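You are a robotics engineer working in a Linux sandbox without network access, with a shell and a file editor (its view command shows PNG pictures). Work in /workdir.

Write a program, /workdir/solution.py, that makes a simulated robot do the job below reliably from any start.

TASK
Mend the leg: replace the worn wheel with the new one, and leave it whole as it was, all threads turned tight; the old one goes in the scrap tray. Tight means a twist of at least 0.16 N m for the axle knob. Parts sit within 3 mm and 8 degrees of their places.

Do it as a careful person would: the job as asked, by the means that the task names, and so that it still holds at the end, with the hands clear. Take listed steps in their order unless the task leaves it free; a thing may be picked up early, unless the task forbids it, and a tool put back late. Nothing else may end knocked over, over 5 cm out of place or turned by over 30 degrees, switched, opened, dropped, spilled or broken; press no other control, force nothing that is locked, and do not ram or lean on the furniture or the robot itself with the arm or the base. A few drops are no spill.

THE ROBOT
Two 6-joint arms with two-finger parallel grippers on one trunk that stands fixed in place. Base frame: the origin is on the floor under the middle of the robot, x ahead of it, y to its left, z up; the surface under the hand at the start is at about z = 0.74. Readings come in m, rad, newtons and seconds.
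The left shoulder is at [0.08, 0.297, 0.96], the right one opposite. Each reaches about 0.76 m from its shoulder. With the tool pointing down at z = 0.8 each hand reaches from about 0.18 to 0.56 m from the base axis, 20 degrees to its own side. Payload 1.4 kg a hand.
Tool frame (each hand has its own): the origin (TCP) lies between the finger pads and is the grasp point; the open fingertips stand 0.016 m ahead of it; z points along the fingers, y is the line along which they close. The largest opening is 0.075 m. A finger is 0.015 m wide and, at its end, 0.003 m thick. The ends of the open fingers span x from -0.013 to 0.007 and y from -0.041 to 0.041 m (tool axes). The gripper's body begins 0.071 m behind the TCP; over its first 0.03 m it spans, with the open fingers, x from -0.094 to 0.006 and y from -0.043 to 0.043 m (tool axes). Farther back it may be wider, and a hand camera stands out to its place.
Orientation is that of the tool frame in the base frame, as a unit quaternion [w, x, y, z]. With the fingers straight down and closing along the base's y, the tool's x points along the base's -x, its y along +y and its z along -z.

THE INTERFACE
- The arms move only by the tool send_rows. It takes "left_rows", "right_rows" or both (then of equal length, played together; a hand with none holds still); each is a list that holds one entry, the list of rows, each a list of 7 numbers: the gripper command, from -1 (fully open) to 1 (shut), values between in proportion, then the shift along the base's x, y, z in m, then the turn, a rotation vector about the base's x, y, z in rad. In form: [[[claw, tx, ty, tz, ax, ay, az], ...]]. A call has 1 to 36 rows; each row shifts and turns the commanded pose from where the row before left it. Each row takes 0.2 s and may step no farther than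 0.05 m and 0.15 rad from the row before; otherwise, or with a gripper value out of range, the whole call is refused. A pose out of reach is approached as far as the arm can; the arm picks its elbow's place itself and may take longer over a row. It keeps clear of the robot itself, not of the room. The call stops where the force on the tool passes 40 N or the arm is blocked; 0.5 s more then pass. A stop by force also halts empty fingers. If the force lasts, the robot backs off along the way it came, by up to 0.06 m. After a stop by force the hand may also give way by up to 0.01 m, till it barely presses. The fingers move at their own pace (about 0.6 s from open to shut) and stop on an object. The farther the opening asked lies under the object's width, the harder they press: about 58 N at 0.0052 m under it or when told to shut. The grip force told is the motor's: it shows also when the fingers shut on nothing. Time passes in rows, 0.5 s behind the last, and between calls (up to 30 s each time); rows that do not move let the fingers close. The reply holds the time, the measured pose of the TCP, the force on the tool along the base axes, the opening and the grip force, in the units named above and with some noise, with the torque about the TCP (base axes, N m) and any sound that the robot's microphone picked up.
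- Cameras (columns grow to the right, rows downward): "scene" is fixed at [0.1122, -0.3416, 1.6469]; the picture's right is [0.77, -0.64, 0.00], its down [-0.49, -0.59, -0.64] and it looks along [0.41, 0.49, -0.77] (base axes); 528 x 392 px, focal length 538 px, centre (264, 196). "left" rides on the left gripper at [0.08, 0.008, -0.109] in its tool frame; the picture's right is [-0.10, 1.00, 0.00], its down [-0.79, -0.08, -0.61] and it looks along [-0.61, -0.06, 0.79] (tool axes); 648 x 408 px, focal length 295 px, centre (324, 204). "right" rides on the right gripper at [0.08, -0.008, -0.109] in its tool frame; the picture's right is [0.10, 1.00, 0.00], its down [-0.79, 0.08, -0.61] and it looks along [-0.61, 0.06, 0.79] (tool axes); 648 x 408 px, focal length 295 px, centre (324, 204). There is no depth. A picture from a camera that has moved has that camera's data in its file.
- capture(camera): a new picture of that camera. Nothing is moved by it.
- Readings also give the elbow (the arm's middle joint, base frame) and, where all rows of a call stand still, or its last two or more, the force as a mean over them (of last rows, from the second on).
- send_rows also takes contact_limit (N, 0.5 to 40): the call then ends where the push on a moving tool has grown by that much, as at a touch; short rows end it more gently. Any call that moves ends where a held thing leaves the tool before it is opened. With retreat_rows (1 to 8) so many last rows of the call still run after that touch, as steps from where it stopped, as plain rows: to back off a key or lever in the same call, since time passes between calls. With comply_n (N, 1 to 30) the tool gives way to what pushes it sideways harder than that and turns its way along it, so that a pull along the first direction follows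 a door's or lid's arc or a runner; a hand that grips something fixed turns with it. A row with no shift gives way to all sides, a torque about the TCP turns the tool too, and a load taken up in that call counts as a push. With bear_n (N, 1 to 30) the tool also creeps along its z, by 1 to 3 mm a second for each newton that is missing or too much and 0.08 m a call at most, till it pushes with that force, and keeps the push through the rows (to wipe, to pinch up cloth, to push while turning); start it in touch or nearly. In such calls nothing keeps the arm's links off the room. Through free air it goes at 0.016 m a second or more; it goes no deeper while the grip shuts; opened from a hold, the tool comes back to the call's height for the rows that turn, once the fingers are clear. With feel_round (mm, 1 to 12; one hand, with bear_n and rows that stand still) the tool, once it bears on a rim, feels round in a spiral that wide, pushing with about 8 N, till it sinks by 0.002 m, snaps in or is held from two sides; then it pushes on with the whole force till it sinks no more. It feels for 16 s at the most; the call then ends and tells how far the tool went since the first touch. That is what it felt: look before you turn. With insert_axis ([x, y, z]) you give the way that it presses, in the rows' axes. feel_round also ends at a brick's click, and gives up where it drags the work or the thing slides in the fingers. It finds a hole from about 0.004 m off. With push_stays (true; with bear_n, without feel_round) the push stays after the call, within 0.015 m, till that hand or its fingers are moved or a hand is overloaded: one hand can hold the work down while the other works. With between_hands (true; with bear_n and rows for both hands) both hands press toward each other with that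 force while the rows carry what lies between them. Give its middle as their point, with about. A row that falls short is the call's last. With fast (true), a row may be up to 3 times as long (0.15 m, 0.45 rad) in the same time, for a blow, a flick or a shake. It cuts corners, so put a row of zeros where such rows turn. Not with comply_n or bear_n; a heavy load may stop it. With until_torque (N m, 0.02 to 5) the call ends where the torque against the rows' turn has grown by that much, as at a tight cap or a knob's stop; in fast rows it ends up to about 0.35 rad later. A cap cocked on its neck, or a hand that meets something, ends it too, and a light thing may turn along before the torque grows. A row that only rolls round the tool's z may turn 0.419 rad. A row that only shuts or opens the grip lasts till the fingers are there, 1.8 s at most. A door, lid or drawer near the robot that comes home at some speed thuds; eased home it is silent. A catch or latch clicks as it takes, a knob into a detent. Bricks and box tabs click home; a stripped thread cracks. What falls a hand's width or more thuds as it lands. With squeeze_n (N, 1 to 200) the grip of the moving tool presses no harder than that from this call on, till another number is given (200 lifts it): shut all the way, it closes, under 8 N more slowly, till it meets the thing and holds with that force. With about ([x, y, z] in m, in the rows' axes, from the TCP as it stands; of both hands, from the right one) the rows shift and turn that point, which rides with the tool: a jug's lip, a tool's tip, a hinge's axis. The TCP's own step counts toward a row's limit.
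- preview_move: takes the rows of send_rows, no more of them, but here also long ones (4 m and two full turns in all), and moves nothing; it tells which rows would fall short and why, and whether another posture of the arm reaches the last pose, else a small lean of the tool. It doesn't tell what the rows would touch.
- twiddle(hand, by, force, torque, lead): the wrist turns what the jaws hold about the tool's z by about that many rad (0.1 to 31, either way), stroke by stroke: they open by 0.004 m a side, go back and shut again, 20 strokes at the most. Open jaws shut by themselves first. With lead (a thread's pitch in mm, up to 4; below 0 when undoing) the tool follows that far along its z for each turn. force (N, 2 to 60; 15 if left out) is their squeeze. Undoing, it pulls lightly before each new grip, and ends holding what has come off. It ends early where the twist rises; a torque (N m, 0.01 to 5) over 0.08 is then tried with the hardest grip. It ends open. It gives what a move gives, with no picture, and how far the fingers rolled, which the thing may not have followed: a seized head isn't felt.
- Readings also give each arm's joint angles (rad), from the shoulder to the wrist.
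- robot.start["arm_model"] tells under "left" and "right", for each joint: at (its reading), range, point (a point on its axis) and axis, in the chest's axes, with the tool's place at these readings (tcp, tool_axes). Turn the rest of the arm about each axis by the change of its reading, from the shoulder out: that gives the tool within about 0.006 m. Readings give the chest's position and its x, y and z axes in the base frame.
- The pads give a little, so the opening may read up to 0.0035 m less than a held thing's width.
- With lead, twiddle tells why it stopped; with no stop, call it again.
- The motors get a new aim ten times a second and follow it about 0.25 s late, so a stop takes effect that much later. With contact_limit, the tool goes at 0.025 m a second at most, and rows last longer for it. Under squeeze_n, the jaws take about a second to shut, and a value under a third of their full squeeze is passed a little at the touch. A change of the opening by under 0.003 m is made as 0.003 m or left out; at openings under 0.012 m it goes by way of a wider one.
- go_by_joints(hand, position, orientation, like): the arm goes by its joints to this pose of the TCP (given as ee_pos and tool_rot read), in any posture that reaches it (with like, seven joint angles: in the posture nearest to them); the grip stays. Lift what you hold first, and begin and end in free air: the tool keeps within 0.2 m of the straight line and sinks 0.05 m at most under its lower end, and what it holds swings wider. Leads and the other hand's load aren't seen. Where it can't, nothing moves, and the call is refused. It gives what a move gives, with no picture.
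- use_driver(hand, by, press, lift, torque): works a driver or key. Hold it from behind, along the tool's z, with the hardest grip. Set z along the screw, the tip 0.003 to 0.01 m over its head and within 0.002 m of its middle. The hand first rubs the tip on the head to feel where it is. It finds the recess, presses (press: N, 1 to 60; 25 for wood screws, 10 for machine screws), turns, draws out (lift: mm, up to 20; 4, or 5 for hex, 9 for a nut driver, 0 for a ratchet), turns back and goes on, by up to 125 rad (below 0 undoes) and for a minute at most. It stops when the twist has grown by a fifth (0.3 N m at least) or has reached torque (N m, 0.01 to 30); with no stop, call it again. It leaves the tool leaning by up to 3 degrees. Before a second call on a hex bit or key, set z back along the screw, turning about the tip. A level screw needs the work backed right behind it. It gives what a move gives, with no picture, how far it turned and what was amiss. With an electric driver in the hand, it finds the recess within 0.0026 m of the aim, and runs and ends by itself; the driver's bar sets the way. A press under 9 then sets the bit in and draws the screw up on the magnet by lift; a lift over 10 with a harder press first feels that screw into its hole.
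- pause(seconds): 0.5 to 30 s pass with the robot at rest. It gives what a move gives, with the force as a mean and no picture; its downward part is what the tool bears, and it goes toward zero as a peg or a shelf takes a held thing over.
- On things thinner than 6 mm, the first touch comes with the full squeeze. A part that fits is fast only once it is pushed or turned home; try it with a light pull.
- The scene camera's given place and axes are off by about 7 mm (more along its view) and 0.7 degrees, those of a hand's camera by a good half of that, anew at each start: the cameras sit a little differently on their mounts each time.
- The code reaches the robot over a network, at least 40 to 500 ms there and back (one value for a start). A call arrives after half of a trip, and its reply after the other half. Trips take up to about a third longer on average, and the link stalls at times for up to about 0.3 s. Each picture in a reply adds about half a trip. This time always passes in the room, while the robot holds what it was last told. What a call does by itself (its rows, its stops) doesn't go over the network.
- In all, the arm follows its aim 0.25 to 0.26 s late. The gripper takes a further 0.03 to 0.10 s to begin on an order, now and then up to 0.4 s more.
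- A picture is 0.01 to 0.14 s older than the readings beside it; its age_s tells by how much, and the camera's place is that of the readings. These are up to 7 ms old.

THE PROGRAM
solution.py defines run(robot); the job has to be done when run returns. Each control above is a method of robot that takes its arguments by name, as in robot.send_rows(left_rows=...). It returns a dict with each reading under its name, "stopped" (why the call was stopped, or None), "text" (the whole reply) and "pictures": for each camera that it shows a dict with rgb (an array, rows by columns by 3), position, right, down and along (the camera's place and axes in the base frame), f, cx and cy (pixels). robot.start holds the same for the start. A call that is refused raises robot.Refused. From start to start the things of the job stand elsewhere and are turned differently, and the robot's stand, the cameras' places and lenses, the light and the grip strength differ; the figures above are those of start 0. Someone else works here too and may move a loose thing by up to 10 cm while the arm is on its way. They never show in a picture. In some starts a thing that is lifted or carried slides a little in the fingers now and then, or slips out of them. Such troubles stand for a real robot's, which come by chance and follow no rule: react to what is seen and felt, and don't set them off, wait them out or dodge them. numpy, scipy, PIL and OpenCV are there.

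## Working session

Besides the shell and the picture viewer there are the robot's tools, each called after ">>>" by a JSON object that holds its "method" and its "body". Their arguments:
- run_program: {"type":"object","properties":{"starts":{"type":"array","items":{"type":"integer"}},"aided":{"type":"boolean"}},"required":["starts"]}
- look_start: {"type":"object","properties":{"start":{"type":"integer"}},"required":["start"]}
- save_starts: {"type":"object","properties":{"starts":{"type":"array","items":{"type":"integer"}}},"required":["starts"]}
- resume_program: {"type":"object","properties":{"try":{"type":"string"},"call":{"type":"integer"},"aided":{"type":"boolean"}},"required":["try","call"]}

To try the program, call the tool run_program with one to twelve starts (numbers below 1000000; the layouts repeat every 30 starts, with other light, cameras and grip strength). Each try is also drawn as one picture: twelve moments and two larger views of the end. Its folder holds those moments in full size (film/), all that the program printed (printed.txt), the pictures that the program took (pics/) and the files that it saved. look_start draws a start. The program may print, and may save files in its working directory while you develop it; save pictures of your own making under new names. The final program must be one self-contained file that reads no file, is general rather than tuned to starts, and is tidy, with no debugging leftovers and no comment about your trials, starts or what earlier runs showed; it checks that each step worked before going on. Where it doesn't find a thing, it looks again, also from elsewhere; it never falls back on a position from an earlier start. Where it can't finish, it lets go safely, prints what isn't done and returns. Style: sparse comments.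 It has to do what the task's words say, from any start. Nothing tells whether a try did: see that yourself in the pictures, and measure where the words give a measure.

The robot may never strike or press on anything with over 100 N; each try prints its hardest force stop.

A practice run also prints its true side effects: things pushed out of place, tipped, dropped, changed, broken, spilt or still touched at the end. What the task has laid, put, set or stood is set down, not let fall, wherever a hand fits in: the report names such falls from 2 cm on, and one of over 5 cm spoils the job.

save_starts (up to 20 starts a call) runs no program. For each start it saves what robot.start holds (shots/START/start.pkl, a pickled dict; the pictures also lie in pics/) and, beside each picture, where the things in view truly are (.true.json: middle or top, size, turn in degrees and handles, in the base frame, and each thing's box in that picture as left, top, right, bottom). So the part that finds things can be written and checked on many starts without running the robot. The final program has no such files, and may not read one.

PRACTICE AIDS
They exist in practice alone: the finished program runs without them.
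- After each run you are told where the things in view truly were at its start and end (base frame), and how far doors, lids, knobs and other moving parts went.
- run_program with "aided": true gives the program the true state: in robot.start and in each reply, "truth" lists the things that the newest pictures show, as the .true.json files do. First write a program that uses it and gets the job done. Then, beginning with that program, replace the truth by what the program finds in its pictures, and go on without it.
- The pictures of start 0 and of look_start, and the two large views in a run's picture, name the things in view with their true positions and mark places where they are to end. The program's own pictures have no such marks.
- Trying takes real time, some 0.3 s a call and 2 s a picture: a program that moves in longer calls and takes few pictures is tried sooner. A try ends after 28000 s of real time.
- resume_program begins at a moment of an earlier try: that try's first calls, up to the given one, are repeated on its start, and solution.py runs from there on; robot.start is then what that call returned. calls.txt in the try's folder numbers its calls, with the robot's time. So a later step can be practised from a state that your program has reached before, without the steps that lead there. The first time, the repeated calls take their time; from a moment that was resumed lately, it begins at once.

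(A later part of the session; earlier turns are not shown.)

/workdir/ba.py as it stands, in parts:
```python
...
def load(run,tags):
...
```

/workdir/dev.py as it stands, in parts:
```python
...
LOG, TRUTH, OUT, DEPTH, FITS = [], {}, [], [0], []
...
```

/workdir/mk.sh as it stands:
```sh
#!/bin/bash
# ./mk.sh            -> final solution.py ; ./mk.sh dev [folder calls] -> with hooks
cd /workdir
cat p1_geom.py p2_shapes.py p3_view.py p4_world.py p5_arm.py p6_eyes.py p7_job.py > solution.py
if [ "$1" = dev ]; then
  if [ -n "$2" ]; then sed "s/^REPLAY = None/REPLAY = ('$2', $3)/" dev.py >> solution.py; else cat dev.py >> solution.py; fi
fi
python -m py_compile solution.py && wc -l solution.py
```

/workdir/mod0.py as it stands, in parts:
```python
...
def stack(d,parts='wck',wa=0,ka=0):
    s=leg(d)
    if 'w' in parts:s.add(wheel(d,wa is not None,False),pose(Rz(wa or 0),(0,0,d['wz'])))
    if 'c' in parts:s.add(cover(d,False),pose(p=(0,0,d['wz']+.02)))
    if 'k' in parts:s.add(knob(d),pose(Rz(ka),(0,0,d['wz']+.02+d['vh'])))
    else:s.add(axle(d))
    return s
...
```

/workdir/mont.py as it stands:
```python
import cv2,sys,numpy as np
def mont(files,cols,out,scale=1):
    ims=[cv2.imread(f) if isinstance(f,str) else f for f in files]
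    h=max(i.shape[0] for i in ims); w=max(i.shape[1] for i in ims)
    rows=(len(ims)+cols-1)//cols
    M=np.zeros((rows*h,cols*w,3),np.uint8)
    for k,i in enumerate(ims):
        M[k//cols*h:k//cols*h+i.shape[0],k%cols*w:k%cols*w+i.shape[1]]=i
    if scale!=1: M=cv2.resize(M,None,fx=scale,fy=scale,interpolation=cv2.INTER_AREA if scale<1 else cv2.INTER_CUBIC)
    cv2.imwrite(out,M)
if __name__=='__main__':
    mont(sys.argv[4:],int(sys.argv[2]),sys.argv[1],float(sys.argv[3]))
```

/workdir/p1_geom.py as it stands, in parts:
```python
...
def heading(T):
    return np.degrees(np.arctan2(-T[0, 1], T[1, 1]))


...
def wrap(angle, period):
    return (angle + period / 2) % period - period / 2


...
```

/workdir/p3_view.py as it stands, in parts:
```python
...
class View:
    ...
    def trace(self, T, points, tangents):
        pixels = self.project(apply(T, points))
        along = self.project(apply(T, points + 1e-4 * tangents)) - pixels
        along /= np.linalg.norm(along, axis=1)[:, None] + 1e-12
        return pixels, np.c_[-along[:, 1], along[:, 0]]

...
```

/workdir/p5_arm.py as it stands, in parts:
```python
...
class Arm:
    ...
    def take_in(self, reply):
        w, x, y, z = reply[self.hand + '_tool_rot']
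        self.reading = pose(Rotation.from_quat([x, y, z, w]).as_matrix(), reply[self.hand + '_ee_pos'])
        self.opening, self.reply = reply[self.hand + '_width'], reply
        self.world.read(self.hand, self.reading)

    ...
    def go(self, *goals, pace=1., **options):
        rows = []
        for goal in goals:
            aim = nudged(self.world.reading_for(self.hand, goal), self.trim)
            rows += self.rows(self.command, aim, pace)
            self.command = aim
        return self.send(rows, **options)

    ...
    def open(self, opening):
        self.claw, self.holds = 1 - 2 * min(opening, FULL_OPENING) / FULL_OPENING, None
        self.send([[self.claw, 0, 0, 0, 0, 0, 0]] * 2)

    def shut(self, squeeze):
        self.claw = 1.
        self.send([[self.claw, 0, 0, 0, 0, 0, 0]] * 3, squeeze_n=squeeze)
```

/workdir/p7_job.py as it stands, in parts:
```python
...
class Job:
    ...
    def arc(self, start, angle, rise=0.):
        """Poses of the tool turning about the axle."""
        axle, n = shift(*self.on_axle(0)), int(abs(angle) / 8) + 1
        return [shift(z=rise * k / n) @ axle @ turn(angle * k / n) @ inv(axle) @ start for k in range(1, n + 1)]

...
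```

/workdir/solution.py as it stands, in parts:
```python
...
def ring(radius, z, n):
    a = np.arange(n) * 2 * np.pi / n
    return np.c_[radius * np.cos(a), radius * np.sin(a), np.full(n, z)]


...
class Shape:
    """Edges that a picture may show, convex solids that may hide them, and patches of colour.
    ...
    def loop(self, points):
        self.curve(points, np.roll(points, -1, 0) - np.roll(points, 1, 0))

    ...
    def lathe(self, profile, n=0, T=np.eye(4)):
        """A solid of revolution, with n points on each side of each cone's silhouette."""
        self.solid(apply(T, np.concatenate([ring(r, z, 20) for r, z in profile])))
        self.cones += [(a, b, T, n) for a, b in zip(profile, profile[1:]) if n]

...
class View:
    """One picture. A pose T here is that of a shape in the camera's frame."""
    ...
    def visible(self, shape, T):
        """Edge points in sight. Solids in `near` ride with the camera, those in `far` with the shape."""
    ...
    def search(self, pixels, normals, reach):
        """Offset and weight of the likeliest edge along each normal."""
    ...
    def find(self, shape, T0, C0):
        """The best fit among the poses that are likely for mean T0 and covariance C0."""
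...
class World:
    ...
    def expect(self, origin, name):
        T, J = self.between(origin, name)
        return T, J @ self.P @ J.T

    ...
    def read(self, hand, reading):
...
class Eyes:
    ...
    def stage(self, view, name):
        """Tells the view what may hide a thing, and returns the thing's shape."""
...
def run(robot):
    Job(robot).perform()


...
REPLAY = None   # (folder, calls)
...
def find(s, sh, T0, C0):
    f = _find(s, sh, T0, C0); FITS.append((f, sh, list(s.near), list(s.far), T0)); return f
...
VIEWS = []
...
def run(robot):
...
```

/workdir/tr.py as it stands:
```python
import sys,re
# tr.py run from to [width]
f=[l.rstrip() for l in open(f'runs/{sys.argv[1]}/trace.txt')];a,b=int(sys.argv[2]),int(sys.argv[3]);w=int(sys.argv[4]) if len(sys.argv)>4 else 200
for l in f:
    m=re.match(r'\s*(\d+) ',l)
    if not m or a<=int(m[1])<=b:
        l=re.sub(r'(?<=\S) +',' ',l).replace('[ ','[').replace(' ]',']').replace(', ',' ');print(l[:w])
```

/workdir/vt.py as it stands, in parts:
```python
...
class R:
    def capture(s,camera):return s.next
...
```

```bash
cd /workdir; python tr.py 011_start4 392 412 175 | grep -v " leg 0"; echo ...; python tr.py 011_start4 452 492 175 | grep -v " leg 0"; echo ...;  python tr.py 011_start4 582 600 175 | grep -v " leg 0"; python tr.py 011_start4 30 170 150 | grep -A1 twist | grep -v twist | grep -v '^--' | cut -c1-130
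```

```text
392 r t480 n1 at [405.4 -58.8 890.6] az35.0 lag [1.1 -2. 3.1] [0.5 -0.6 0.2] trim [-0.6 1.8 -2.1] f [0.2 0.1 -0.1] [0.06 0.0 0.01] w37.4
393 r t481 n1 at [406. -58.6 890.6] az34.9 lag [1.8 -1.5 3.9] [0.5 -0.8 0.2] trim [-0.8 1.7 -2.9] f [-0.5 0.1 0.0] [0.0 0.01 0.01] w37.4
393 sink [[-0.809 -0.573 0.13 0.405] [-0.566 0.819 0.091 -0.059] [-0.159 0.0 -0.987 0.855] [0.0 0.0 0.0 1.0]] 0.003 0.025
394 r t482 n1 at [406. -58.8 889.2] az34.9 lag [1.9 -1.8 4.5] [0.5 -0.7 0.2] trim [-0.8 1.7 -2.9] f [-0.1 0.7 0.5] [-0.03 0.01 -0.01] w37.4
395 r t482 n1 at [405.6 -59. 887.6] az35.0 lag [1.7 -1.6 5.9] [0.5 -0.8 0.3] trim [-1.3 1.7 -2.9] f [0.2 0.9 0.0] [-0.01 0.0 0.01] w37.4
396 r t483 n1 at [405.6 -58.7 885.1] az35.0 lag [2.1 -1.5 6.4] [0.6 -0.9 0.3] trim [-1.5 1.8 -2.9] f [-0.2 0.3 -1.0] [0.02 0.02 0.02] w37.4
397 r t484 n1 at [406.1 -58.6 883.2] az35.0 lag [2.8 -1.4 7.5] [0.8 -1.2 0.3] trim [-1.8 1.7 -2.9] f [0.3 -0.7 0.5] [-0.01 -0.02 0.02] w37.4
398 r t485 n1 at [404.8 -59. 880.7] az35.0 lag [2. -1.6 7.9] [0.7 -0.9 0.4] trim [-2.3 1.5 -2.9] f [0.5 0.3 0.5] [-0.04 0.0 -0.01] w37.4
399 r t486 n1 at [404.8 -59.1 877.1] az35.0 lag [1.9 -1.9 7.3] [0.7 -0.8 0.4] trim [-2.1 1.6 -2.9] f [-0.5 0.0 -0.4] [-0.02 -0.01 -0.01] w37.4
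400 r t486 n1 at [404.5 -59. 867.8] az35.0 lag [1.4 -1.5 6.] [0.7 -0.9 0.4] trim [-2.1 1.6 -2.9] f [0.0 0.1 -0.2] [0.01 -0.01 -0.01] w37.4
401 r t487 n1 at [404.3 -59. 862.2] az35.0 lag [1.3 -1.5 7.] [0.7 -0.9 0.4] trim [-2.1 1.6 -2.9] f [1.1 -0.2 0.9] [-0.04 0.0 0.0] w37.4
402 r t488 n1 at [404.3 -59.1 858.] az35.0 lag [1.4 -1.9 6.5] [0.7 -0.9 0.4] trim [-2.1 1.6 -2.9] f [-0.6 0.4 0.0] [-0.01 0.01 0.0] w37.4
403 r t489 n1 at [404.4 -59.2 854.7] az35.1 lag [1.6 -2.1 6.2] [0.7 -0.7 0.4] trim [-2.1 1.6 -2.9] f [0.5 -0.4 0.2] [-0.03 0.03 -0.05] w37.4
404 r t490 n1 at [404.3 -59.3 853.6] az35.0 lag [1.5 -2. 8.1] [0.7 -0.7 0.3] trim [-2.1 1.6 -2.9] f [-0.4 0.6 2.0] [-0.07 0.05 0.02] w37.4
405 r t490 n1 at [404.2 -59.5 853.3] az35.0 lag [1.3 -2.3 10.8] [0.7 -0.7 0.3] trim [-2.1 1.6 -2.9] f [-2.1 -1.3 3.2] [-0.04 0.09 -0.01] w37.4
406 r t491 n1 at [403.9 -59.7 854.4] az35.0 lag [1. -2.4 5.] [0.7 -0.7 0.3] trim [-2.1 1.6 -2.9] f [-0.8 0.4 0.8] [-0.01 -0.01 0.0] w37.4
407 see r cover 0.72/65 innov [-0.6 0.4 -0.9] [0.1 0. -0.1] | in leg [0.3 -0.5 97.2] lean 0.1 yaw 1.4 inhand [2.1 0.2 17.8] | true [406. -54. 838.] tilt 1 yaw -109.0 est [404.
408 see l cover 0.70/24 innov [0.7 -0.4 0.4] [-1.1 -1.3 -0.] | in leg [0.5 -0.6 97.4] lean 0.2 yaw 1.5 inhand [2.2 0.2 17.6] | true [406. -54. 838.] tilt 1 yaw -109.0 est [404
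408 withdraw left
409 l t495 n10 at [297.2 250.7 1014.5] az-10.8 lag [0.3 1.7 -1.1] [0.3 0.2 -0.6] trim [0. 0. 0.] f [0.0 -0.5 -1.7] [0.02 -0.01 0.0] w53.6
410 l t496 n1 at [297.6 251.7 1015.3] az-10.4 lag [0.7 1.1 -0.3] [0. -0. -0.4] trim [0. 0. 0.] f [0.4 -1.0 -0.5] [-0.02 -0.02 -0.04] w53.6
410 let_go right
411 r t497 n2 at [405.5 -59.2 855.7] az35.1 lag [2.4 -1.8 6.1] [0.8 -0.7 0.5] trim [-2.1 1.6 -2.9] f [0.4 0.1 -0.1] [0.0 -0.03 0.0] w60.6
412 r t498 n2 at [405.8 -59.2 899.1] az35.1 lag [2.5 -1.4 1.4] [0.3 -0.6 0.3] trim [-2.1 1.6 -2.9] f [-1.3 -0.8 -0.3] [0.0 0.0 0.03] w60.6
412 take right knob
412 approach right knob
...
452 see r knob 0.68/68 innov [-0.1 0.2 -0.1] [0.3 0.3 0.4] | in leg [0.6 1.1 131.6] lean 0.3 yaw 88.2 inhand [2.2 0.2 22.1] | true [407. -55. 872.] tilt 0 yaw -23.0 est [406.5
453 see l knob 0.54/28 innov [0. -0.1 -0.1] [0.3 0.2 0.1] | in leg [0.6 1.1 131.6] lean 0.3 yaw 88.2 inhand [2.2 0.2 22.1] | true [407. -55. 872.] tilt 0 yaw -23.0 est [406.6 
454 r t535 n1 at [406.6 -60.8 893.3] az95.0 lag [2.5 -3.7 4.3] [1. 0.3 0.2] trim [-2.2 2.9 -5.1] f [-0.4 -1.1 -0.5] [0.0 -0.01 0.02] w30.7
455 r t536 n1 at [406.8 -59.6 894.7] az95.0 lag [2.9 -3.3 5.1] [1. 0.2 0.3] trim [-2.5 3.7 -4.5] f [-0.6 -0.4 -0.1] [0.04 -0.01 0.04] w30.7
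456 r t537 n1 at [407.3 -58.7 894.8] az95.1 lag [4.2 -2.6 5.7] [1. 0.1 0.4] trim [-3. 3.6 -4.9] f [-1.3 0.1 0.2] [0.0 -0.01 -0.02] w30.7
457 r t538 n1 at [406.1 -59. 894.6] az95.0 lag [4.2 -2.5 6.] [1.2 0.3 0.4] trim [-3.9 2.8 -5.5] f [-1.8 -1.4 -0.3] [-0.03 0.0 0.0] w30.7
458 r t538 n1 at [406.6 -58.9 894.8] az94.8 lag [4.4 -1.5 6.6] [1.3 0.3 0.3] trim [-3.9 2.3 -5.9] f [0.9 2.2 0.5] [0.02 -0.03 -0.02] w30.7
459 r t539 n1 at [404.3 -60.1 891.5] az94.7 lag [2.3 -1.7 3.7] [1.1 0.4 0.2] trim [-4.3 1.6 -6.4] f [1.4 0.1 -0.3] [0.02 0.04 0.03] w30.7
459 sink [[0.084 -0.996 -0.017 0.406] [-0.985 -0.086 0.147 -0.06] [-0.148 0.005 -0.989 0.882] [0.0 0.0 0.0 1.0]] 0.003 0.003
460 r t540 n1 at [404.4 -60.2 886.3] az94.6 lag [2.7 -2.4 4.1] [1.2 0.5 -0.] trim [-4.3 1.6 -6.4] f [1.3 1.0 1.5] [-0.02 0.01 0.03] w30.7
461 r t541 n1 at [404.9 -60.5 885.7] az95.1 lag [2.5 -3. 6.6] [1.1 0.5 0.3] trim [-3.4 1.9 -6.4] f [-0.8 -0.7 -0.7] [-0.02 -0.05 -0.03] w30.7
462 r t542 n1 at [405.9 -60. 884.9] az95.1 lag [2.6 -2.7 8.9] [1.1 0.4 0.4] trim [-2.8 2.3 -6.4] f [1.4 0.9 0.6] [-0.02 0.05 0.0] w30.7
463 r t543 n1 at [405.8 -60. 880.7] az95.0 lag [2.3 -2.6 7.7] [1.2 0.1 0.5] trim [-2.7 2.5 -6.4] f [-0.2 -0.5 0.7] [0.02 -0.05 -0.03] w30.2
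464 r t544 n1 at [405.9 -60.1 880.6] az94.9 lag [2.7 -3.1 10.6] [1.2 0.1 0.3] trim [-2.7 2.5 -6.4] f [0.8 0.7 2.9] [-0.03 -0.04 0.03] w29.9
465 r t544 n1 at [405.9 -60. 880.5] az95.1 lag [2.4 -2.8 13.5] [1.2 0.1 0.5] trim [-2.7 2.5 -6.4] f [0.8 1.6 5.0] [-0.02 0.01 0.03] w29.9
466 r t545 n1 at [405.7 -60. 880.9] az95.0 lag [2.3 -2.8 7.8] [1.2 0.1 0.5] trim [-2.7 2.5 -6.4] f [0.8 -0.2 0.6] [0.03 -0.01 0.04] w29.9
467 see r knob 0.50/44 innov [0.3 -0.1 -0.3] [0.8 -0.6 2.] | in leg [-0.6 -0.5 119.3] lean 0.3 yaw 88.5 inhand [2.2 0.1 22.1] | true [406. -54. 860.] tilt 0 yaw -15.0 est [405
468 see l knob 0.53/27 innov [0.3 0.1 0.3] [-0.2 -0. 0.] | in leg [-0.5 -0.5 119.5] lean 0.3 yaw 88.5 inhand [2.2 0.1 22.1] | true [406. -54. 860.] tilt 0 yaw -15.0 est [405.5
468 withdraw left
469 l t549 n10 at [296.8 248.8 1013.8] az-10.7 lag [-0.1 -0.6 -1.6] [-0.2 0.2 -0.5] trim [0. 0. 0.] f [-0.1 -0.2 -1.5] [0.01 -0.01 -0.04] w53.6
470 l t550 n1 at [296.8 250.3 1015.] az-10.4 lag [-0. -0.2 -0.6] [0.1 0.1 -0.4] trim [0. 0. 0.] f [-0.9 -0.3 -1.8] [-0.01 -0.03 -0.05] w53.6
470 twist right -120 0.004 {'until_torque': 0.25}
471 r t554 n16 at [404.1 -58. 880.5] az-24.6 lag [2.6 -3. 10.] [-0.4 -1.4 0.6] trim [-2.7 2.5 -6.4] f [2.3 1.9 3.2] [-0.12 0.21 0.07] w29.9 {'until_torque': 0.25}
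471 regrip right 60.0
472 r t555 n2 at [404.8 -57.7 880.] az-24.7 lag [3.2 -2.5 9.5] [-0.5 -1.6 0.4] trim [-2.7 2.5 -6.4] f [0.6 -0.2 0.0] [-0.01 0.03 0.03] w46.0
473 see r knob 0.78/82 innov [0.1 -0.1 -0.3] [-0.1 -0. 7.3] | in leg [0. -0. 118.9] lean 0.0 yaw -24.4 | true [406. -54. 860.] tilt 0 yaw -136.0 est [405.7 -58.5 858.8] -137.0
474 r t559 n18 at [406.2 -61.3 880.9] az102.5 lag [2.3 -2.4 7.2] [1.4 0.5 -0.] trim [-2.7 2.5 -6.4] f [-0.6 -0.5 -0.5] [0.02 -0.01 0.0] w46.0
475 r t560 n1 at [406.4 -60.7 882.] az102.5 lag [3.2 -3.5 7.8] [1.5 0.3 -0.2] trim [-2.7 2.5 -6.4] f [-0.6 -0.9 -1.1] [0.0 -0.03 -0.02] w46.0
476 r t561 n1 at [405.4 -59.2 880.9] az103.0 lag [2.5 -2.7 7.8] [1.3 0.3 -0.] trim [-3. 3.3 -7.5] f [-0.4 -1.2 -0.7] [0.0 -0.01 -0.02] w46.0
476 clasp right knob
477 r t563 n3 at [405.3 -58.7 879.6] az103.3 lag [2.4 -2.2 6.4] [1.2 0.4 0.2] trim [-3. 3.3 -7.5] f [-1.1 -0.6 0.6] [-0.05 -0.05 0.02] w30.7 {'squeeze_n': 30}
477 twist right -120 0.004 {'until_torque': 0.25}
478 r t567 n16 at [404.2 -57.8 878.6] az-15.2 lag [3.1 -4.3 11.] [-0.7 -1.4 1.2] trim [-3. 3.3 -7.5] f [0.1 -0.5 3.1] [0.09 -0.05 0.03] w30.4 {'until_torque': 0.25}
478 regrip right 60.0
479 r t568 n2 at [404.4 -56.3 875.] az-15.7 lag [3.2 -2.8 7.4] [-0.2 -1.3 0.6] trim [-3. 3.3 -7.5] f [-0.6 0.6 0.8] [0.01 0.0 0.0] w46.3
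480 see r knob 0.78/81 innov [0. 0.1 -0.1] [0. -0. -5.1] | in leg [0. -0. 118.4] lean 0.0 yaw -147.5 | true [406. -54. 860.] tilt 0 yaw 100.0 est [405.7 -58.5 858.2] 99.9
481 r t572 n16 at [406.3 -59.5 879.2] az100.0 lag [2.9 -1.1 7.2] [1.5 0.1 0.1] trim [-3. 3.3 -7.5] f [-1.3 -2.0 0.2] [-0.02 -0.02 -0.04] w46.3
482 r t573 n1 at [405.9 -58.3 878.7] az100.2 lag [3. -1.8 6.1] [1.2 0.1 0.1] trim [-3. 3.3 -7.5] f [-0.4 -1.0 0.1] [0.03 -0.02 0.0] w46.3
483 r t574 n1 at [406.2 -58.6 879.] az100.1 lag [3.5 -1.3 5.4] [1.1 -0. 0.2] trim [-3. 2.1 -6.4] f [0.5 -0.4 0.1] [0.03 -0.01 0.02] w46.3
484 r t575 n1 at [405.2 -59. 878.8] az100.0 lag [2.8 -0.8 4.3] [1.1 0. 0.3] trim [-3.3 1.3 -5.5] f [0.9 0.2 -0.6] [0.0 -0.03 -0.05] w46.3
485 r t576 n1 at [405.2 -59.6 879.8] az100.2 lag [2.2 -0.8 4.2] [0.9 0.3 0.6] trim [-2.7 0.7 -4.5] f [-1.2 0.0 -0.5] [-0.04 0.0 -0.05] w46.3
485 clasp right knob
486 r t578 n3 at [405.5 -59.2 879.7] az100.1 lag [2.7 -0.7 4.2] [1. 0.3 0.4] trim [-2.7 0.7 -4.5] f [0.4 0.3 -0.7] [-0.09 -0.04 0.01] w32.0 {'squeeze_n': 30}
486 twist right -120 0.004 {'until_torque': 0.25}
487 r t581 n16 at [404.8 -59.4 878.9] az-19.2 lag [3.1 -2.5 8.2] [-0.1 -1.3 0.9] trim [-2.7 0.7 -4.5] f [0.3 -0.8 2.3] [-0.01 -0.02 0.04] w32.0 {'until_torque': 0.25}
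487 regrip right 60.0
488 r t582 n2 at [404.2 -59.2 876.4] az-19.4 lag [2.3 -2.1 5.7] [-0. -1.4 0.7] trim [-2.7 0.7 -4.5] f [-0.1 0.0 -0.6] [0.0 -0.01 -0.03] w46.0
489 see r knob 0.76/80 innov [-0.1 -0. -0.1] [0. 0.1 -0.7] | in leg [0. -0. 117.9] lean 0.0 yaw 92.6 | true [406. -54. 858.] tilt 0 yaw -19.0 est [405.7 -58.5 857.8] -20.0
490 r t587 n16 at [406.3 -63. 881.2] az99.6 lag [2.6 -2.9 6.7] [1.2 0.3 0.1] trim [-2.7 0.7 -4.5] f [2.5 1.1 -0.4] [-0.03 0.01 -0.04] w46.0
491 r t588 n1 at [405.7 -61.9 880.9] az99.8 lag [2.6 -2.9 5.9] [1.2 0.2 0.2] trim [-2.7 0.7 -4.5] f [-1.1 -0.5 0.4] [0.0 -0.01 0.03] w46.0
492 r t588 n1 at [405.8 -60.5 880.3] az99.9 lag [2.5 -3.2 6.4] [1.3 0.3 0.1] trim [-2.5 2.4 -5.6] f [-0.2 -0.7 0.4] [0.01 -0.02 0.01] w46.0
492 clasp right knob
...
582 r t759 n16 at [404.5 -58.5 872.3] az-51.7 lag [4.1 -4.1 12.1] [-0.7 -1. 0.2] trim [-3.6 2.4 -8.5] f [-0.4 -1.0 1.4] [0.05 0.02 0.04] w32.0 {'until_torque': 0.25}
582 regrip right 60.0
583 r t760 n2 at [404.4 -58.1 870.4] az-51.5 lag [3.9 -3.4 10.2] [-0.6 -1.2 0.5] trim [-3.6 2.4 -8.5] f [0.4 -0.9 0.2] [-0.06 0.01 0.06] w46.0
584 see r knob 0.73/76 innov [0.1 0.2 0.3] [-0.1 0.1 0.5] | in leg [0.1 -0.2 112.3] lean 0.1 yaw -118.8 | true [406. -54. 852.] tilt 0 yaw 130.0 est [405.7 -58.4 851.8] 128.6
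585 r t764 n16 at [405.4 -61.5 872.8] az68.5 lag [3.3 -3.2 8.1] [1.1 -0.4 -0.1] trim [-3.6 2.4 -8.5] f [-1.8 -1.9 -0.2] [0.0 -0.04 -0.02] w46.0
586 r t765 n1 at [405.2 -60.2 872.3] az68.8 lag [3.6 -3. 7.2] [1.2 -0.4 0.2] trim [-3.6 2.4 -8.5] f [0.2 1.0 -0.4] [-0.01 -0.02 0.03] w46.0
587 r t766 n1 at [405.5 -59.1 873.6] az68.7 lag [3.8 -2.5 7.5] [1. -0.3 0.2] trim [-3.5 3. -7.4] f [0.7 0.8 0.3] [-0.01 0.01 0.02] w46.0
587 clasp right knob
588 r t768 n3 at [405.5 -59.4 872.3] az68.8 lag [3.9 -3. 6.1] [1. -0.2 0.3] trim [-3.5 3. -7.4] f [-0.5 -0.7 -0.8] [0.02 0.15 -0.01] w30.9 {'squeeze_n': 30}
588 twist right -120 0.004 {'until_torque': 0.25}
589 r t771 n16 at [404.9 -58.4 870.9] az-51.0 lag [4.5 -4.7 10.5] [-0.6 -1.1 0.3] trim [-3.5 3. -7.4] f [0.9 -0.3 2.9] [0.01 0.04 0.02] w29.9 {'until_torque': 0.25}
589 regrip right 60.0
590 r t773 n2 at [405.3 -57.7 870.7] az-50.7 lag [4.7 -3.8 10.3] [-0.6 -1.2 0.5] trim [-3.5 3. -7.4] f [1.5 -0.1 0.3] [-0.08 0.03 0.03] w46.0
591 see r knob 0.77/79 innov [-0.2 0.1 0.3] [-0. -0. 6.4] | in leg [0.1 -0.2 111.9] lean 0.1 yaw 127.2 | true [406. -54. 852.] tilt 0 yaw 16.0 est [405.7 -58.4 851.4] 14.6
592 r t777 n17 at [404.8 -61.1 872.8] az74.3 lag [2.5 -3.3 7.4] [1.3 -0.3 -0.2] trim [-3.5 3. -7.4] f [-0.1 0.2 0.1] [-0.03 -0.03 -0.02] w46.0
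593 r t778 n1 at [405.2 -59.8 874.1] az74.5 lag [3.5 -3.2 8.3] [1. 0. 0.1] trim [-3.5 3. -7.4] f [-0.8 -1.0 -0.4] [-0.01 0.01 0.01] w46.0
593 clasp right knob
594 r t780 n3 at [405.2 -59.5 872.8] az74.7 lag [3.5 -2.8 7.] [1.1 -0.2 0.2] trim [-3.5 3. -7.4] f [3.1 0.4 1.4] [0.07 0.16 0.01] w30.9 {'squeeze_n': 30}
594 twist right -120 0.004 {'until_torque': 0.25}
595 >> ['stopped in row 5 (right hand): the torque grew by the amount asked; the commanded pose is now the measured one']
595 r t781 n16 at [404.7 -59.5 872.7] az46.8 lag [0. 0. 0.] [0. 0. 0.] trim [-3.5 3. -7.4] f [0.1 -0.1 0.9] [0.01 -0.03 -0.04] w30.7 STOP {'until_torque': 0.25}
595 let_go right
596 r t783 n2 at [405.1 -59.7 873.] az46.8 lag [0.4 -0.2 0.3] [0.2 -0.1 0.] trim [-3.5 3. -7.4] f [-0.4 -0.4 0.0] [0.01 0.02 0.0] w51.5
597 r t784 n2 at [401.2 -60.3 906.8] az46.1 lag [-1. -2.8 -3.9] [-0.4 0. -0.5] trim [-3.5 3. -7.4] f [-3.2 -4.0 -0.9] [-0.02 -0.03 -0.05] w51.5
597 withdraw right
598 r t786 n9 at [298.5 -252.1 1014.3] az9.8 lag [1.9 -2.1 -1.4] [-0.5 -0.2 -0.4] trim [0. 0. 0.] f [1.5 1.0 2.0] [-0.04 0.0 -0.04] w51.5
599 r t787 n1 at [298.6 -251.9 1014.4] az9.8 lag [1.7 -1.2 -1.3] [-0.5 -0.2 -0.2] trim [0. 0. 0.] f [0.6 1.3 0.7] [0.01 -0.02 -0.04] w51.5
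 32 r t35 n16 at [401.9 -56.2 874.] az67.9 lag [-0.5 -1.1 0.1] [0. -0. -0.8] trim [0. 0. 0.] f [-1.7 -1.7 0.9] [0.08 0.19 -0.04] w
 39 r t47 n16 at [402.7 -55. 874.6] az119.6 lag [-0.7 -0.1 -0.6] [0.2 0.3 -0.7] trim [0.5 -0.3 1.1] f [3.2 3.0 0.1] [0.07 0.0 -0.0
 46 r t60 n16 at [401.1 -53.9 877.7] az117.4 lag [-4.3 2. -1.1] [0.2 0.7 -0.3] trim [2.2 -0.8 1.2] f [-3.1 -2.3 -1.2] [0.05 0.03 -
 52 r t72 n16 at [401.5 -53.7 875.4] az110.5 lag [-3.8 1.4 -1.1] [0.1 0.6 -0.3] trim [2.2 -0.8 1.2] f [-3.3 -1.3 -0.9] [0.01 0.08 
 60 r t85 n16 at [401.7 -53.4 877.5] az110.8 lag [-1.8 0.8 -4.1] [0.1 0.6 -0.5] trim [1.3 -0.4 4.7] f [0.3 0.5 -0.1] [0.01 -0.02 -
 66 r t97 n16 at [402.4 -55.2 878.3] az110.6 lag [-2.4 0.9 -4.] [-0.1 0.5 -0.4] trim [1.3 -0.4 4.7] f [1.2 1.3 0.6] [-0.03 0.03 -0
 76 r t113 n16 at [402.4 -55.2 877.5] az104.1 lag [-0.5 0.1 -2.7] [0.1 0.1 -0.8] trim [0.1 -0.4 3.2] f [0.9 0.2 1.4] [0.0 -0.04 -0
 82 r t124 n16 at [402.8 -55.6 877.6] az105.0 lag [-0.7 0.4 -2.7] [0.2 0.3 -0.7] trim [0.1 -0.4 3.2] f [2.3 2.2 0.8] [-0.01 -0.02 
 89 r t137 n16 at [402.8 -55.2 879.8] az103.8 lag [-2.4 0.5 -3.8] [-0.3 0.6 -0.8] trim [2.1 -0.6 4.7] f [0.3 0.5 -0.6] [-0.04 -0.0
 96 r t150 n16 at [402.3 -55.4 878.5] az97.0 lag [-2.5 1.9 -4.6] [0.3 0.8 -0.6] trim [1.8 -2.5 4.6] f [-0.5 0.6 0.8] [-0.08 0.06 -
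102 r t162 n16 at [401.8 -53.7 879.3] az100.9 lag [-3.4 3. -4.5] [0.2 0.5 -0.1] trim [1.8 -2.5 4.6] f [0.9 2.0 0.6] [0.17 -0.14 -0
111 r t177 n16 at [401.4 -53.8 878.7] az101.9 lag [-0.7 -1.3 -5.4] [0.1 0.4 -0.4] trim [-0.1 2.5 6.1] f [-0.4 -0.3 0.0] [0.02 -0.0
118 r t190 n16 at [402.5 -56.4 880.] az95.2 lag [-0.8 0.8 -6.1] [0.2 0.7 -0.4] trim [0.2 -0.5 6.5] f [-0.3 1.2 2.3] [-0.04 0.09 -0
124 r t201 n16 at [401.6 -54. 881.] az95.7 lag [-1.7 2. -6.2] [0.3 0.3 -0.3] trim [0.2 -0.5 6.5] f [1.8 1.3 1.7] [0.03 -0.11 -0.04
130 r t213 n16 at [401.5 -55.5 880.7] az94.9 lag [-1.9 1.3 -6.3] [0.2 0.4 -0.3] trim [0.2 -0.5 6.5] f [-2.4 -1.5 -0.8] [-0.01 -0.0
138 r t227 n16 at [402. -54.7 879.] az88.3 lag [-2.9 1.7 -4.1] [0.4 0.3 -0.5] trim [1.9 -1.5 4.2] f [-1.5 0.2 2.0] [-0.07 0.17 -0.
148 r t242 n16 at [401.8 -54.9 881.8] az89.2 lag [-3. 1. -6.6] [-0.1 0.3 -0.5] trim [1.8 -0.4 6.7] f [-1.9 -0.4 1.7] [-0.1 0.01 -0
159 r t259 n16 at [401.9 -53.4 881.1] az89.3 lag [-1.2 0.4 -9.1] [0.5 0.5 -0.4] trim [0.7 -0.2 9.3] f [-3.8 -1.6 0.7] [0.04 0.05 -
167 r t273 n16 at [401.9 -55.1 885.4] az85.5 lag [-1.4 1.1 -8.7] [0.3 0.2 -0.4] trim [0.7 -0.2 9.3] f [2.8 2.8 0.8] [-0.01 0.03 -0
```

```bash
cd /workdir; cat > extra.py <<'EOF'
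_tw=Job.twist
def tw(self,arm,angle,push=0.,**o):
    if len(LOG)<594: return _tw(self,arm,angle,push,**o)
    start=arm.at;h=arm.hand
    def step(a,sq=30):
        arm.go(self.arc(start,a)[-1]);r=arm.robot.pause(seconds=.5);arm.take_in(r);r2=arm.robot.capture(camera='scene') if a%15==0 else {}
        print(a,'turned %.1f'%wrap(heading(arm.at)-heading(start),360),'mz',r[h+'_moment'][2],'f',r[h+'_force'],'w',r[h+'_width'],[t['yaw'] for t in r2.get('truth',[]) if t['name'] in('axle knob','clamped rollator leg')],[l for l in OUT[-3:] if '>>' in l])
    for a in range(-3,-76,-3):step(a)
    raise Done
Job.twist=tw
EOF
./mk.sh dev 011_start4 594
```

```text
1209 solution.py
```

>>> {"method": "resume_program", "body": {"try": "011_start4", "call": 594, "aided": true}}

```text
start 4: the program ran to its end; ended at 860 s after 55 calls; force stops 0; side effects: leg knob is still touched; picture: runs/012_start4/film.png
truly, at the start (base frame, m): clamped rollator leg middle [0.43, 0.009, 0.803], turned -111.0 degrees; new wheel middle [0.511, 0.272, 0.76], turned -104.0 degrees; hub cover middle [0.406, -0.054, 0.844], turned -111.0 degrees; axle knob middle [0.406, -0.054, 0.862], turned -111.0 degrees; worn wheel middle [0.406, -0.054, 0.817], turned -111.0 degrees; leg scrap top [0.479, -0.248, 0.744], turned -101.0 degrees; scrap tray middle [0.479, -0.248, 0.754], turned -101.0 degrees
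truly, at the end (base frame, m): clamped rollator leg middle [0.43, 0.009, 0.803], turned -111.0 degrees; new wheel middle [0.406, -0.054, 0.817], turned -145.0 degrees; hub cover middle [0.406, -0.054, 0.844], turned -109.0 degrees; axle knob middle [0.406, -0.054, 0.862], turned -16.0 degrees; worn wheel middle [0.476, -0.251, 0.764], turned -141.0 degrees; leg scrap top [0.479, -0.248, 0.744], turned -101.0 degrees; scrap tray middle [0.479, -0.248, 0.754], turned -101.0 degrees; rollator leg leaflet middle [0.775, -0.039, 0.873], turned -110.0 degrees
-3 turned -2.6 mz 0.08 f [-0.6, -1.2, -0.8] w 0.0304 [] []
-6 turned -5.3 mz 0.09 f [1.2, 0.1, -0.3] w 0.0304 [] []
-9 turned -7.9 mz 0.12 f [1.0, -0.9, 1.0] w 0.0304 [] []
-12 turned -10.7 mz 0.16 f [-0.1, -1.7, -0.2] w 0.0304 [] []
-15 turned -13.5 mz 0.21 f [0.0, -1.2, 1.2] w 0.0304 [-111.0, -2.0] []
-18 turned -16.2 mz 0.24 f [0.5, -1.1, 0.2] w 0.0304 [] []
-21 turned -19.0 mz 0.23 f [0.8, -0.8, 0.7] w 0.0304 [] []
-24 turned -22.2 mz 0.3 f [-1.8, -0.1, 0.8] w 0.0304 [] []
-27 turned -24.7 mz 0.31 f [-0.5, -0.9, -0.6] w 0.0304 [] []
-30 turned -27.6 mz 0.28 f [-0.1, -1.2, 0.5] w 0.0304 [-111.0, -16.0] []
-33 turned -28.9 mz 0.55 f [1.3, 0.1, 0.5] w 0.0304 [] []
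-36 turned -32.1 mz 0.54 f [2.8, -0.5, 0.5] w 0.0309 [] []
-39 turned -35.5 mz 0.55 f [0.3, -1.3, -0.7] w 0.0312 [] []
-42 turned -38.6 mz 0.5 f [1.0, -1.2, -1.5] w 0.0317 [] []
-45 turned -41.9 mz 0.39 f [0.4, -1.2, 0.9] w 0.032 [-111.0, -16.0] []
-48 turned -45.7 mz 0.33 f [0.5, -1.1, -0.2] w 0.032 [] []
-51 turned -48.5 mz 0.3 f [-0.6, -1.3, -0.2] w 0.032 [] []
-54 turned -52.1 mz 0.24 f [1.1, -0.6, 1.1] w 0.0317 [] []
-57 turned -55.3 mz 0.15 f [0.6, 0.2, 0.6] w 0.0317 [] []
-60 turned -58.7 mz 0.14 f [0.5, -1.5, -0.1] w 0.0312 [-111.0, -16.0] []
-63 turned -61.9 mz 0.11 f [-0.2, -1.5, 0.1] w 0.0309 [] []
-66 turned -65.9 mz -0.06 f [1.6, 0.3, 0.7] w 0.0302 [] []
-69 turned -67.4 mz 0.18 f [0.0, -1.9, 0.0] w 0.0299 [] []
-72 turned -69.4 mz 0.34 f [1.8, -0.4, 0.3] w 0.0299 [] []
-75 turned -71.3 mz 0.55 f [1.6, -1.0, -0.2] w 0.0299 [-111.0, -16.0] []
calls 649 pics 106 misses 3
```

```bash
cd /workdir
python - <<'EOF'
import pickle
d=pickle.load(open('runs/012_start4/log.pkl','rb'))['log']
keys=set()
for n,k,r in d: keys|=set(r)
print(keys)
print(d[-2][2]['text'])
for i,(n,k,r) in enumerate(d):
    t=r.get('text','')
    if any(w in t for w in('sound','heard','crack','click','thud')):print(i,[l for l in t.split('\n') if any(w in l for w in('sound','heard','crack','click','thud'))])
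print([ (round(r['right_moment'][2],2)) for n,k,r in d[:594] if n=='send_rows' and 'until_torque' in k])
import numpy as np
m=np.array([r[h+'_moment'][2] for n,k,r in d[:594] if n=='send_rows' for h in('left','right') if h+'_rows' in k]);print(m.std(),np.abs(m).max())
EOF
```

```text
{'time_s', 'right_mean force', 'truth', 'left_tool_rot', 'right_ee_pos', 'right_width', 'every row is in reach', 'left_moment', 'right_gripper_force', 'right_elbow', 'pictures', 'chest position', 'left_force', 'right_tool_rot', 'stopped', 'left_elbow', 'left_mean force', "left joints allow a turn about the tool's z of", 'right_moment', 'chest axes', 'left_width', 'left_joint angles', 'left_ee_pos', 'right_force', 'left_gripper_force', 'right_joint angles', "right joints allow a turn about the tool's z of", 'text', 'taken'}
time_s: 859.5
left_ee_pos: [0.2892, 0.2535, 1.0135]
left_tool_rot: [0.1, 0.068, 0.992, -0.025]
left_force: [1.1, 0.3, 0.1]
left_mean force: [-0.19, -0.13, 0.03]
left_moment: [0.01, 0.0, 0.02]
left_width: 0.0536
left_gripper_force: 0.2
left_joint angles: [0.171, -0.157, 0.0, 1.822, 1.272, 1.541, 0.037]
left_elbow: [0.0389, 0.3042, 1.2209]
right_ee_pos: [0.4066, -0.0482, 0.8749]
right_tool_rot: [0.089, -0.088, 0.992, 0.007]
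right_force: [1.6, -1.0, -0.2]
right_mean force: [1.32, -1.24, 0.08]
right_moment: [0.14, 0.09, 0.55]
right_width: 0.0299
right_gripper_force: 27.7
right_joint angles: [0.614, 0.658, 0.0, 1.351, 0.97, 1.648, 0.433]
right_elbow: [0.208, -0.195, 1.169]
chest position: [0.0, 0.0001, 0.9601]
chest axes: [[1.0, 0.0, 0.0], [0.0, 1.0, 0.0], [0.0, 0.0, 1.0]]
[0.07, 0.03, 0.04, 0.03, 0.07, 0.04, 0.08, 0.06, 0.09, 0.06, 0.06, 0.02, 0.05, 0.05, 0.05, 0.07, 0.04, 0.02]
0.02812644251067113 0.09
```

```bash
cd /workdir; cat > extra.py <<'EOF'
_tw=Job.twist
def tw(self,arm,angle,push=0.,**o):
    if len(LOG)<594: return _tw(self,arm,angle,push,**o)
    arm.shut(200);start=arm.at;h=arm.hand;out=[]
    def step(a):
        arm.go(self.arc(start,a)[-1]);r=arm.reply
        out.append('%d:%.1f mz%.2f w%.1f %s'%(a,wrap(heading(arm.at)-heading(start),360),r[h+'_moment'][2],1e3*r[h+'_width'],[l for l in r['text'].split('\n') if l[:4] not in('left','righ','time','ches')] or ''))
    def yaw():out.append(str([t['yaw'] for t in arm.robot.capture(camera=h).get('truth',[]) if t['name'] in('axle knob','clamped rollator leg')]))
    for a in (-10,-20,-26,-30,-33,-36,-39,-42):step(a)
    yaw()
    for a in (-36,-30,-27,-24,-21,-18,-15,-10,-5,0,5,10):step(a)
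    yaw();print(' | '.join(out))
    raise Done
Job.twist=tw
EOF
./mk.sh dev 011_start4 594
```

```text
1209 solution.py
```

>>> {"method": "resume_program", "body": {"try": "011_start4", "call": 594, "aided": true}}

```text
start 4: the program ran to its end; ended at 828 s after 23 calls; force stops 0; side effects: leg knob is still touched; picture: runs/013_start4/film.png
truly, at the start (base frame, m): clamped rollator leg middle [0.43, 0.009, 0.803], turned -111.0 degrees; new wheel middle [0.511, 0.272, 0.76], turned -104.0 degrees; hub cover middle [0.406, -0.054, 0.844], turned -111.0 degrees; axle knob middle [0.406, -0.054, 0.862], turned -111.0 degrees; worn wheel middle [0.406, -0.054, 0.817], turned -111.0 degrees; leg scrap top [0.479, -0.248, 0.744], turned -101.0 degrees; scrap tray middle [0.479, -0.248, 0.754], turned -101.0 degrees
truly, at the end (base frame, m): clamped rollator leg middle [0.43, 0.009, 0.803], turned -111.0 degrees; new wheel middle [0.406, -0.054, 0.817], turned -145.0 degrees; hub cover middle [0.406, -0.054, 0.844], turned -109.0 degrees; axle knob middle [0.406, -0.054, 0.862], turned 20.0 degrees; worn wheel middle [0.476, -0.251, 0.764], turned -141.0 degrees; leg scrap top [0.479, -0.248, 0.744], turned -101.0 degrees; scrap tray middle [0.479, -0.248, 0.754], turned -101.0 degrees; rollator leg leaflet middle [0.775, -0.039, 0.873], turned -110.0 degrees
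-10:-8.4 mz0.18 w29.9  | -20:-18.2 mz0.22 w29.9  | -26:-23.9 mz0.31 w29.9  | -30:-26.7 mz0.51 w29.9  | -33:-26.9 mz0.97 w29.9  | -36:-29.1 mz1.09 w30.4  | -39:-32.6 mz0.93 w30.7  | -42:-36.1 mz0.84 w31.2  | [-111.0, -16.0] | -36:-35.3 mz0.05 w31.2  | -30:-31.1 mz-0.09 w30.7  | -27:-27.7 mz-0.02 w30.2  | -24:-26.0 mz-0.30 w30.2  | -21:-23.1 mz-0.26 w29.9  | -18:-20.2 mz-0.25 w29.9  | -15:-16.7 mz-0.16 w29.9  | -10:-11.5 mz-0.23 w29.9  | -5:-6.4 mz-0.11 w29.9  | 0:-0.7 mz-0.10 w29.9  | 5:4.2 mz-0.05 w29.9  | 10:9.5 mz-0.06 w29.9  | [-111.0, 20.0]
calls 617 pics 103 misses 3
```

```bash
cd /workdir; rm -f extra.py
python mont.py v/a.png 2 0.6 runs/011_start4/o301.jpg runs/011_start4/o302.jpg runs/011_start4/o253.jpg runs/011_start4/o256.jpg
```

```text
(no output)
```

View /workdir/v/a.png

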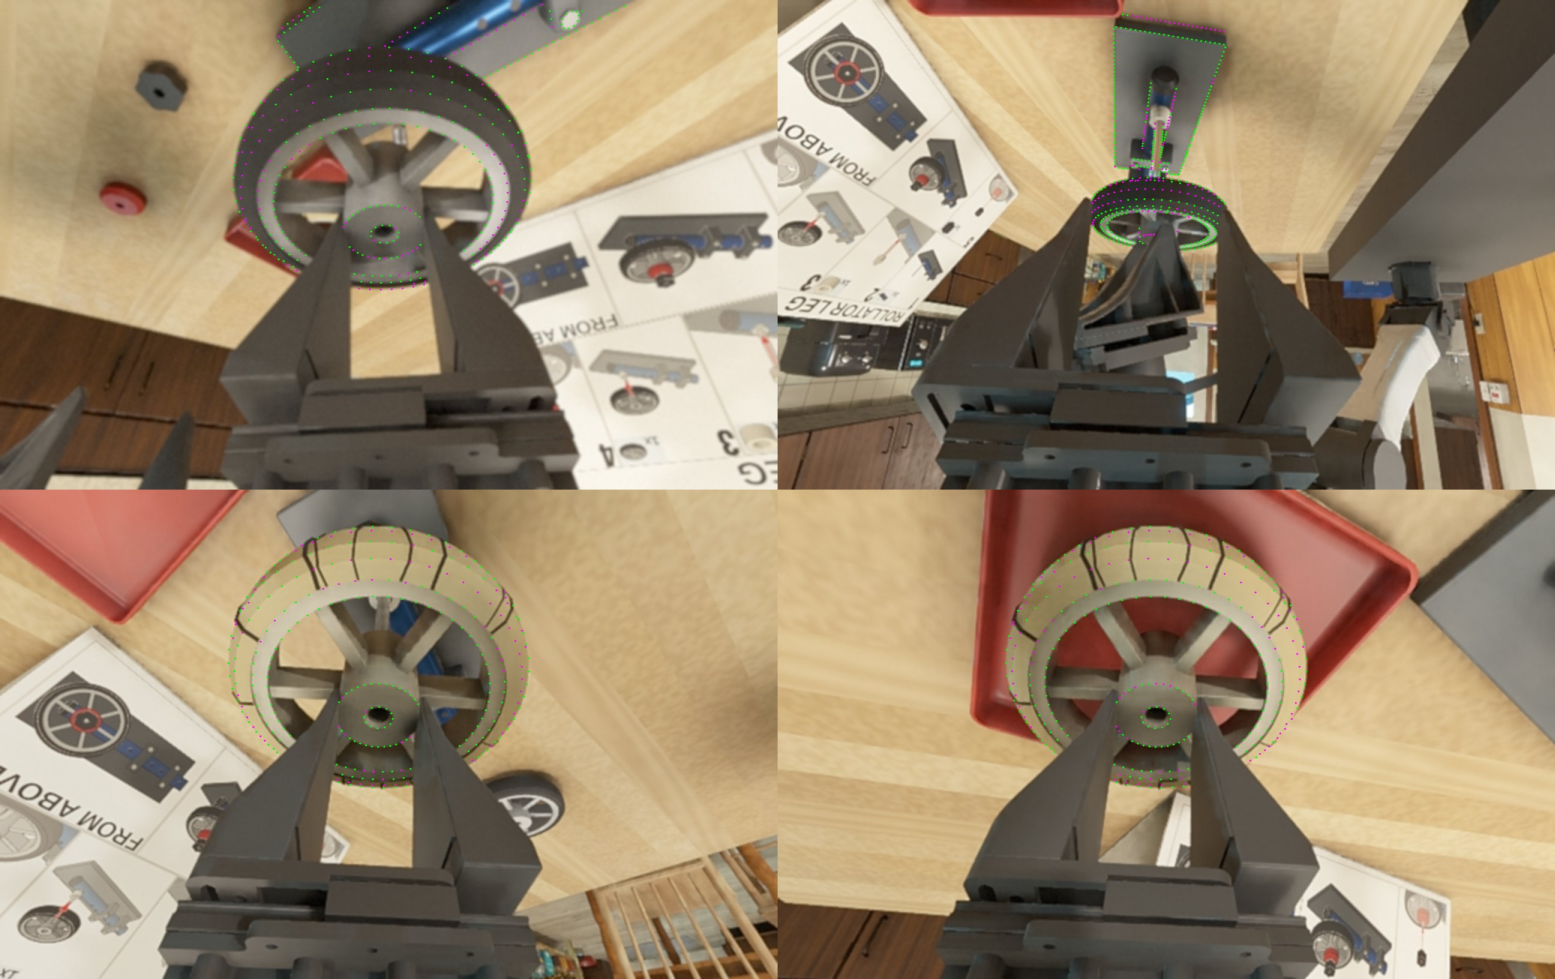

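```bash
cd /workdir; cat > off.py <<'EOF'
# offline replay: python off.py RUN NCALLS [snippet.py] ; uses current solution.py (dev build); J = the Job
import sys,os,pickle
os.makedirs('/tmp/off',exist_ok=True);src=open('/workdir/solution.py').read();args=sys.argv[1:];os.chdir('/tmp/off')
exec(compile(src,'solution.py','exec'));REPLAY=(args[0],int(args[1]))
class Stub:
    start={};Refused=KeyError
    def __getattr__(s,n):raise Done
_i=Job.__init__
def init(s,r):
    global J;J=s;_i(s,r)
Job.__init__=init
_fl=flush_views
if not os.environ.get('OV'):flush_views=VIEWS.clear
run(Stub())
if len(args)>2:exec(open('/workdir/'+args[2]).read())
EOF
cat > sn.py <<'EOF'
W=J.world
for i in (309,317):
  v=View(LOG[i][2]['pictures']['right']);v.hand,v.camera='right','right camera';sh=J.eyes.stage(v,'leg');f=v.find(sh,*W.expect(v.camera,'leg'));res=[]
  for r in np.arange(.006,.012,.00025):
    for z in np.arange(.055,.059,.0005):
      s=Shape();s.lathe([(r,.046),(r,z)],8);s.loop(ring(r,z,24));P,D=v.visible(s,f.T);uv,n=v.trace(f.T,P,D);o,w=v.search(uv,n,1.5);res.append((round(float((w*np.exp(-.5*(o/.5)**2)).mean()),2),round(r,5),round(z,4)))
  print([tuple(map(float,x)) for x in sorted(res)[-4:]])
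EOF
time python off.py 011_start4 318 sn.py
```

```text
calls 318 pics 56 misses 3
[(0.54, 0.01025, 0.0575), (0.54, 0.0105, 0.058), (0.55, 0.0105, 0.0575), (0.57, 0.01025, 0.058)]
[(0.5, 0.01, 0.058), (0.5, 0.01025, 0.058), (0.5, 0.0105, 0.0575), (0.51, 0.01025, 0.0575)]
real	0m27.631s
user	0m26.489s
sys	0m1.269s
```

```bash
cd /workdir; cat > top.py <<'EOF'
import pickle,numpy as np,cv2
from mont import mont
ims=[]
for s in range(30):
    p=pickle.load(open(f'shots/{s}/start.pkl','rb'))['pictures']['scene'];R=np.c_[p['right'],p['down'],p['along']]
    X,Y=np.meshgrid(np.arange(.8,.05,-.005),np.arange(.6,-.6,-.005),indexing='ij');Q=(np.stack([X,Y,X*0+.74],-1)-p['position'])@R
    uv=(p['f']*Q[...,:2]/Q[...,2:]+(p['cx'],p['cy'])).astype(np.float32);im=cv2.remap(np.ascontiguousarray(np.asarray(p['rgb'])[:,:,::-1]),uv,None,cv2.INTER_LINEAR)
    px=lambda x,y:(int((.6-y)/.005),int((.8-x)/.005));cv2.rectangle(im,px(.48,.36),px(.28,-.36),(0,255,0),1);cv2.putText(im,str(s),(2,12),0,.45,(255,255,255));ims.append(im)
mont(ims,6,'v/a.png',1)
EOF
python top.py
```

```text
(no output)
```

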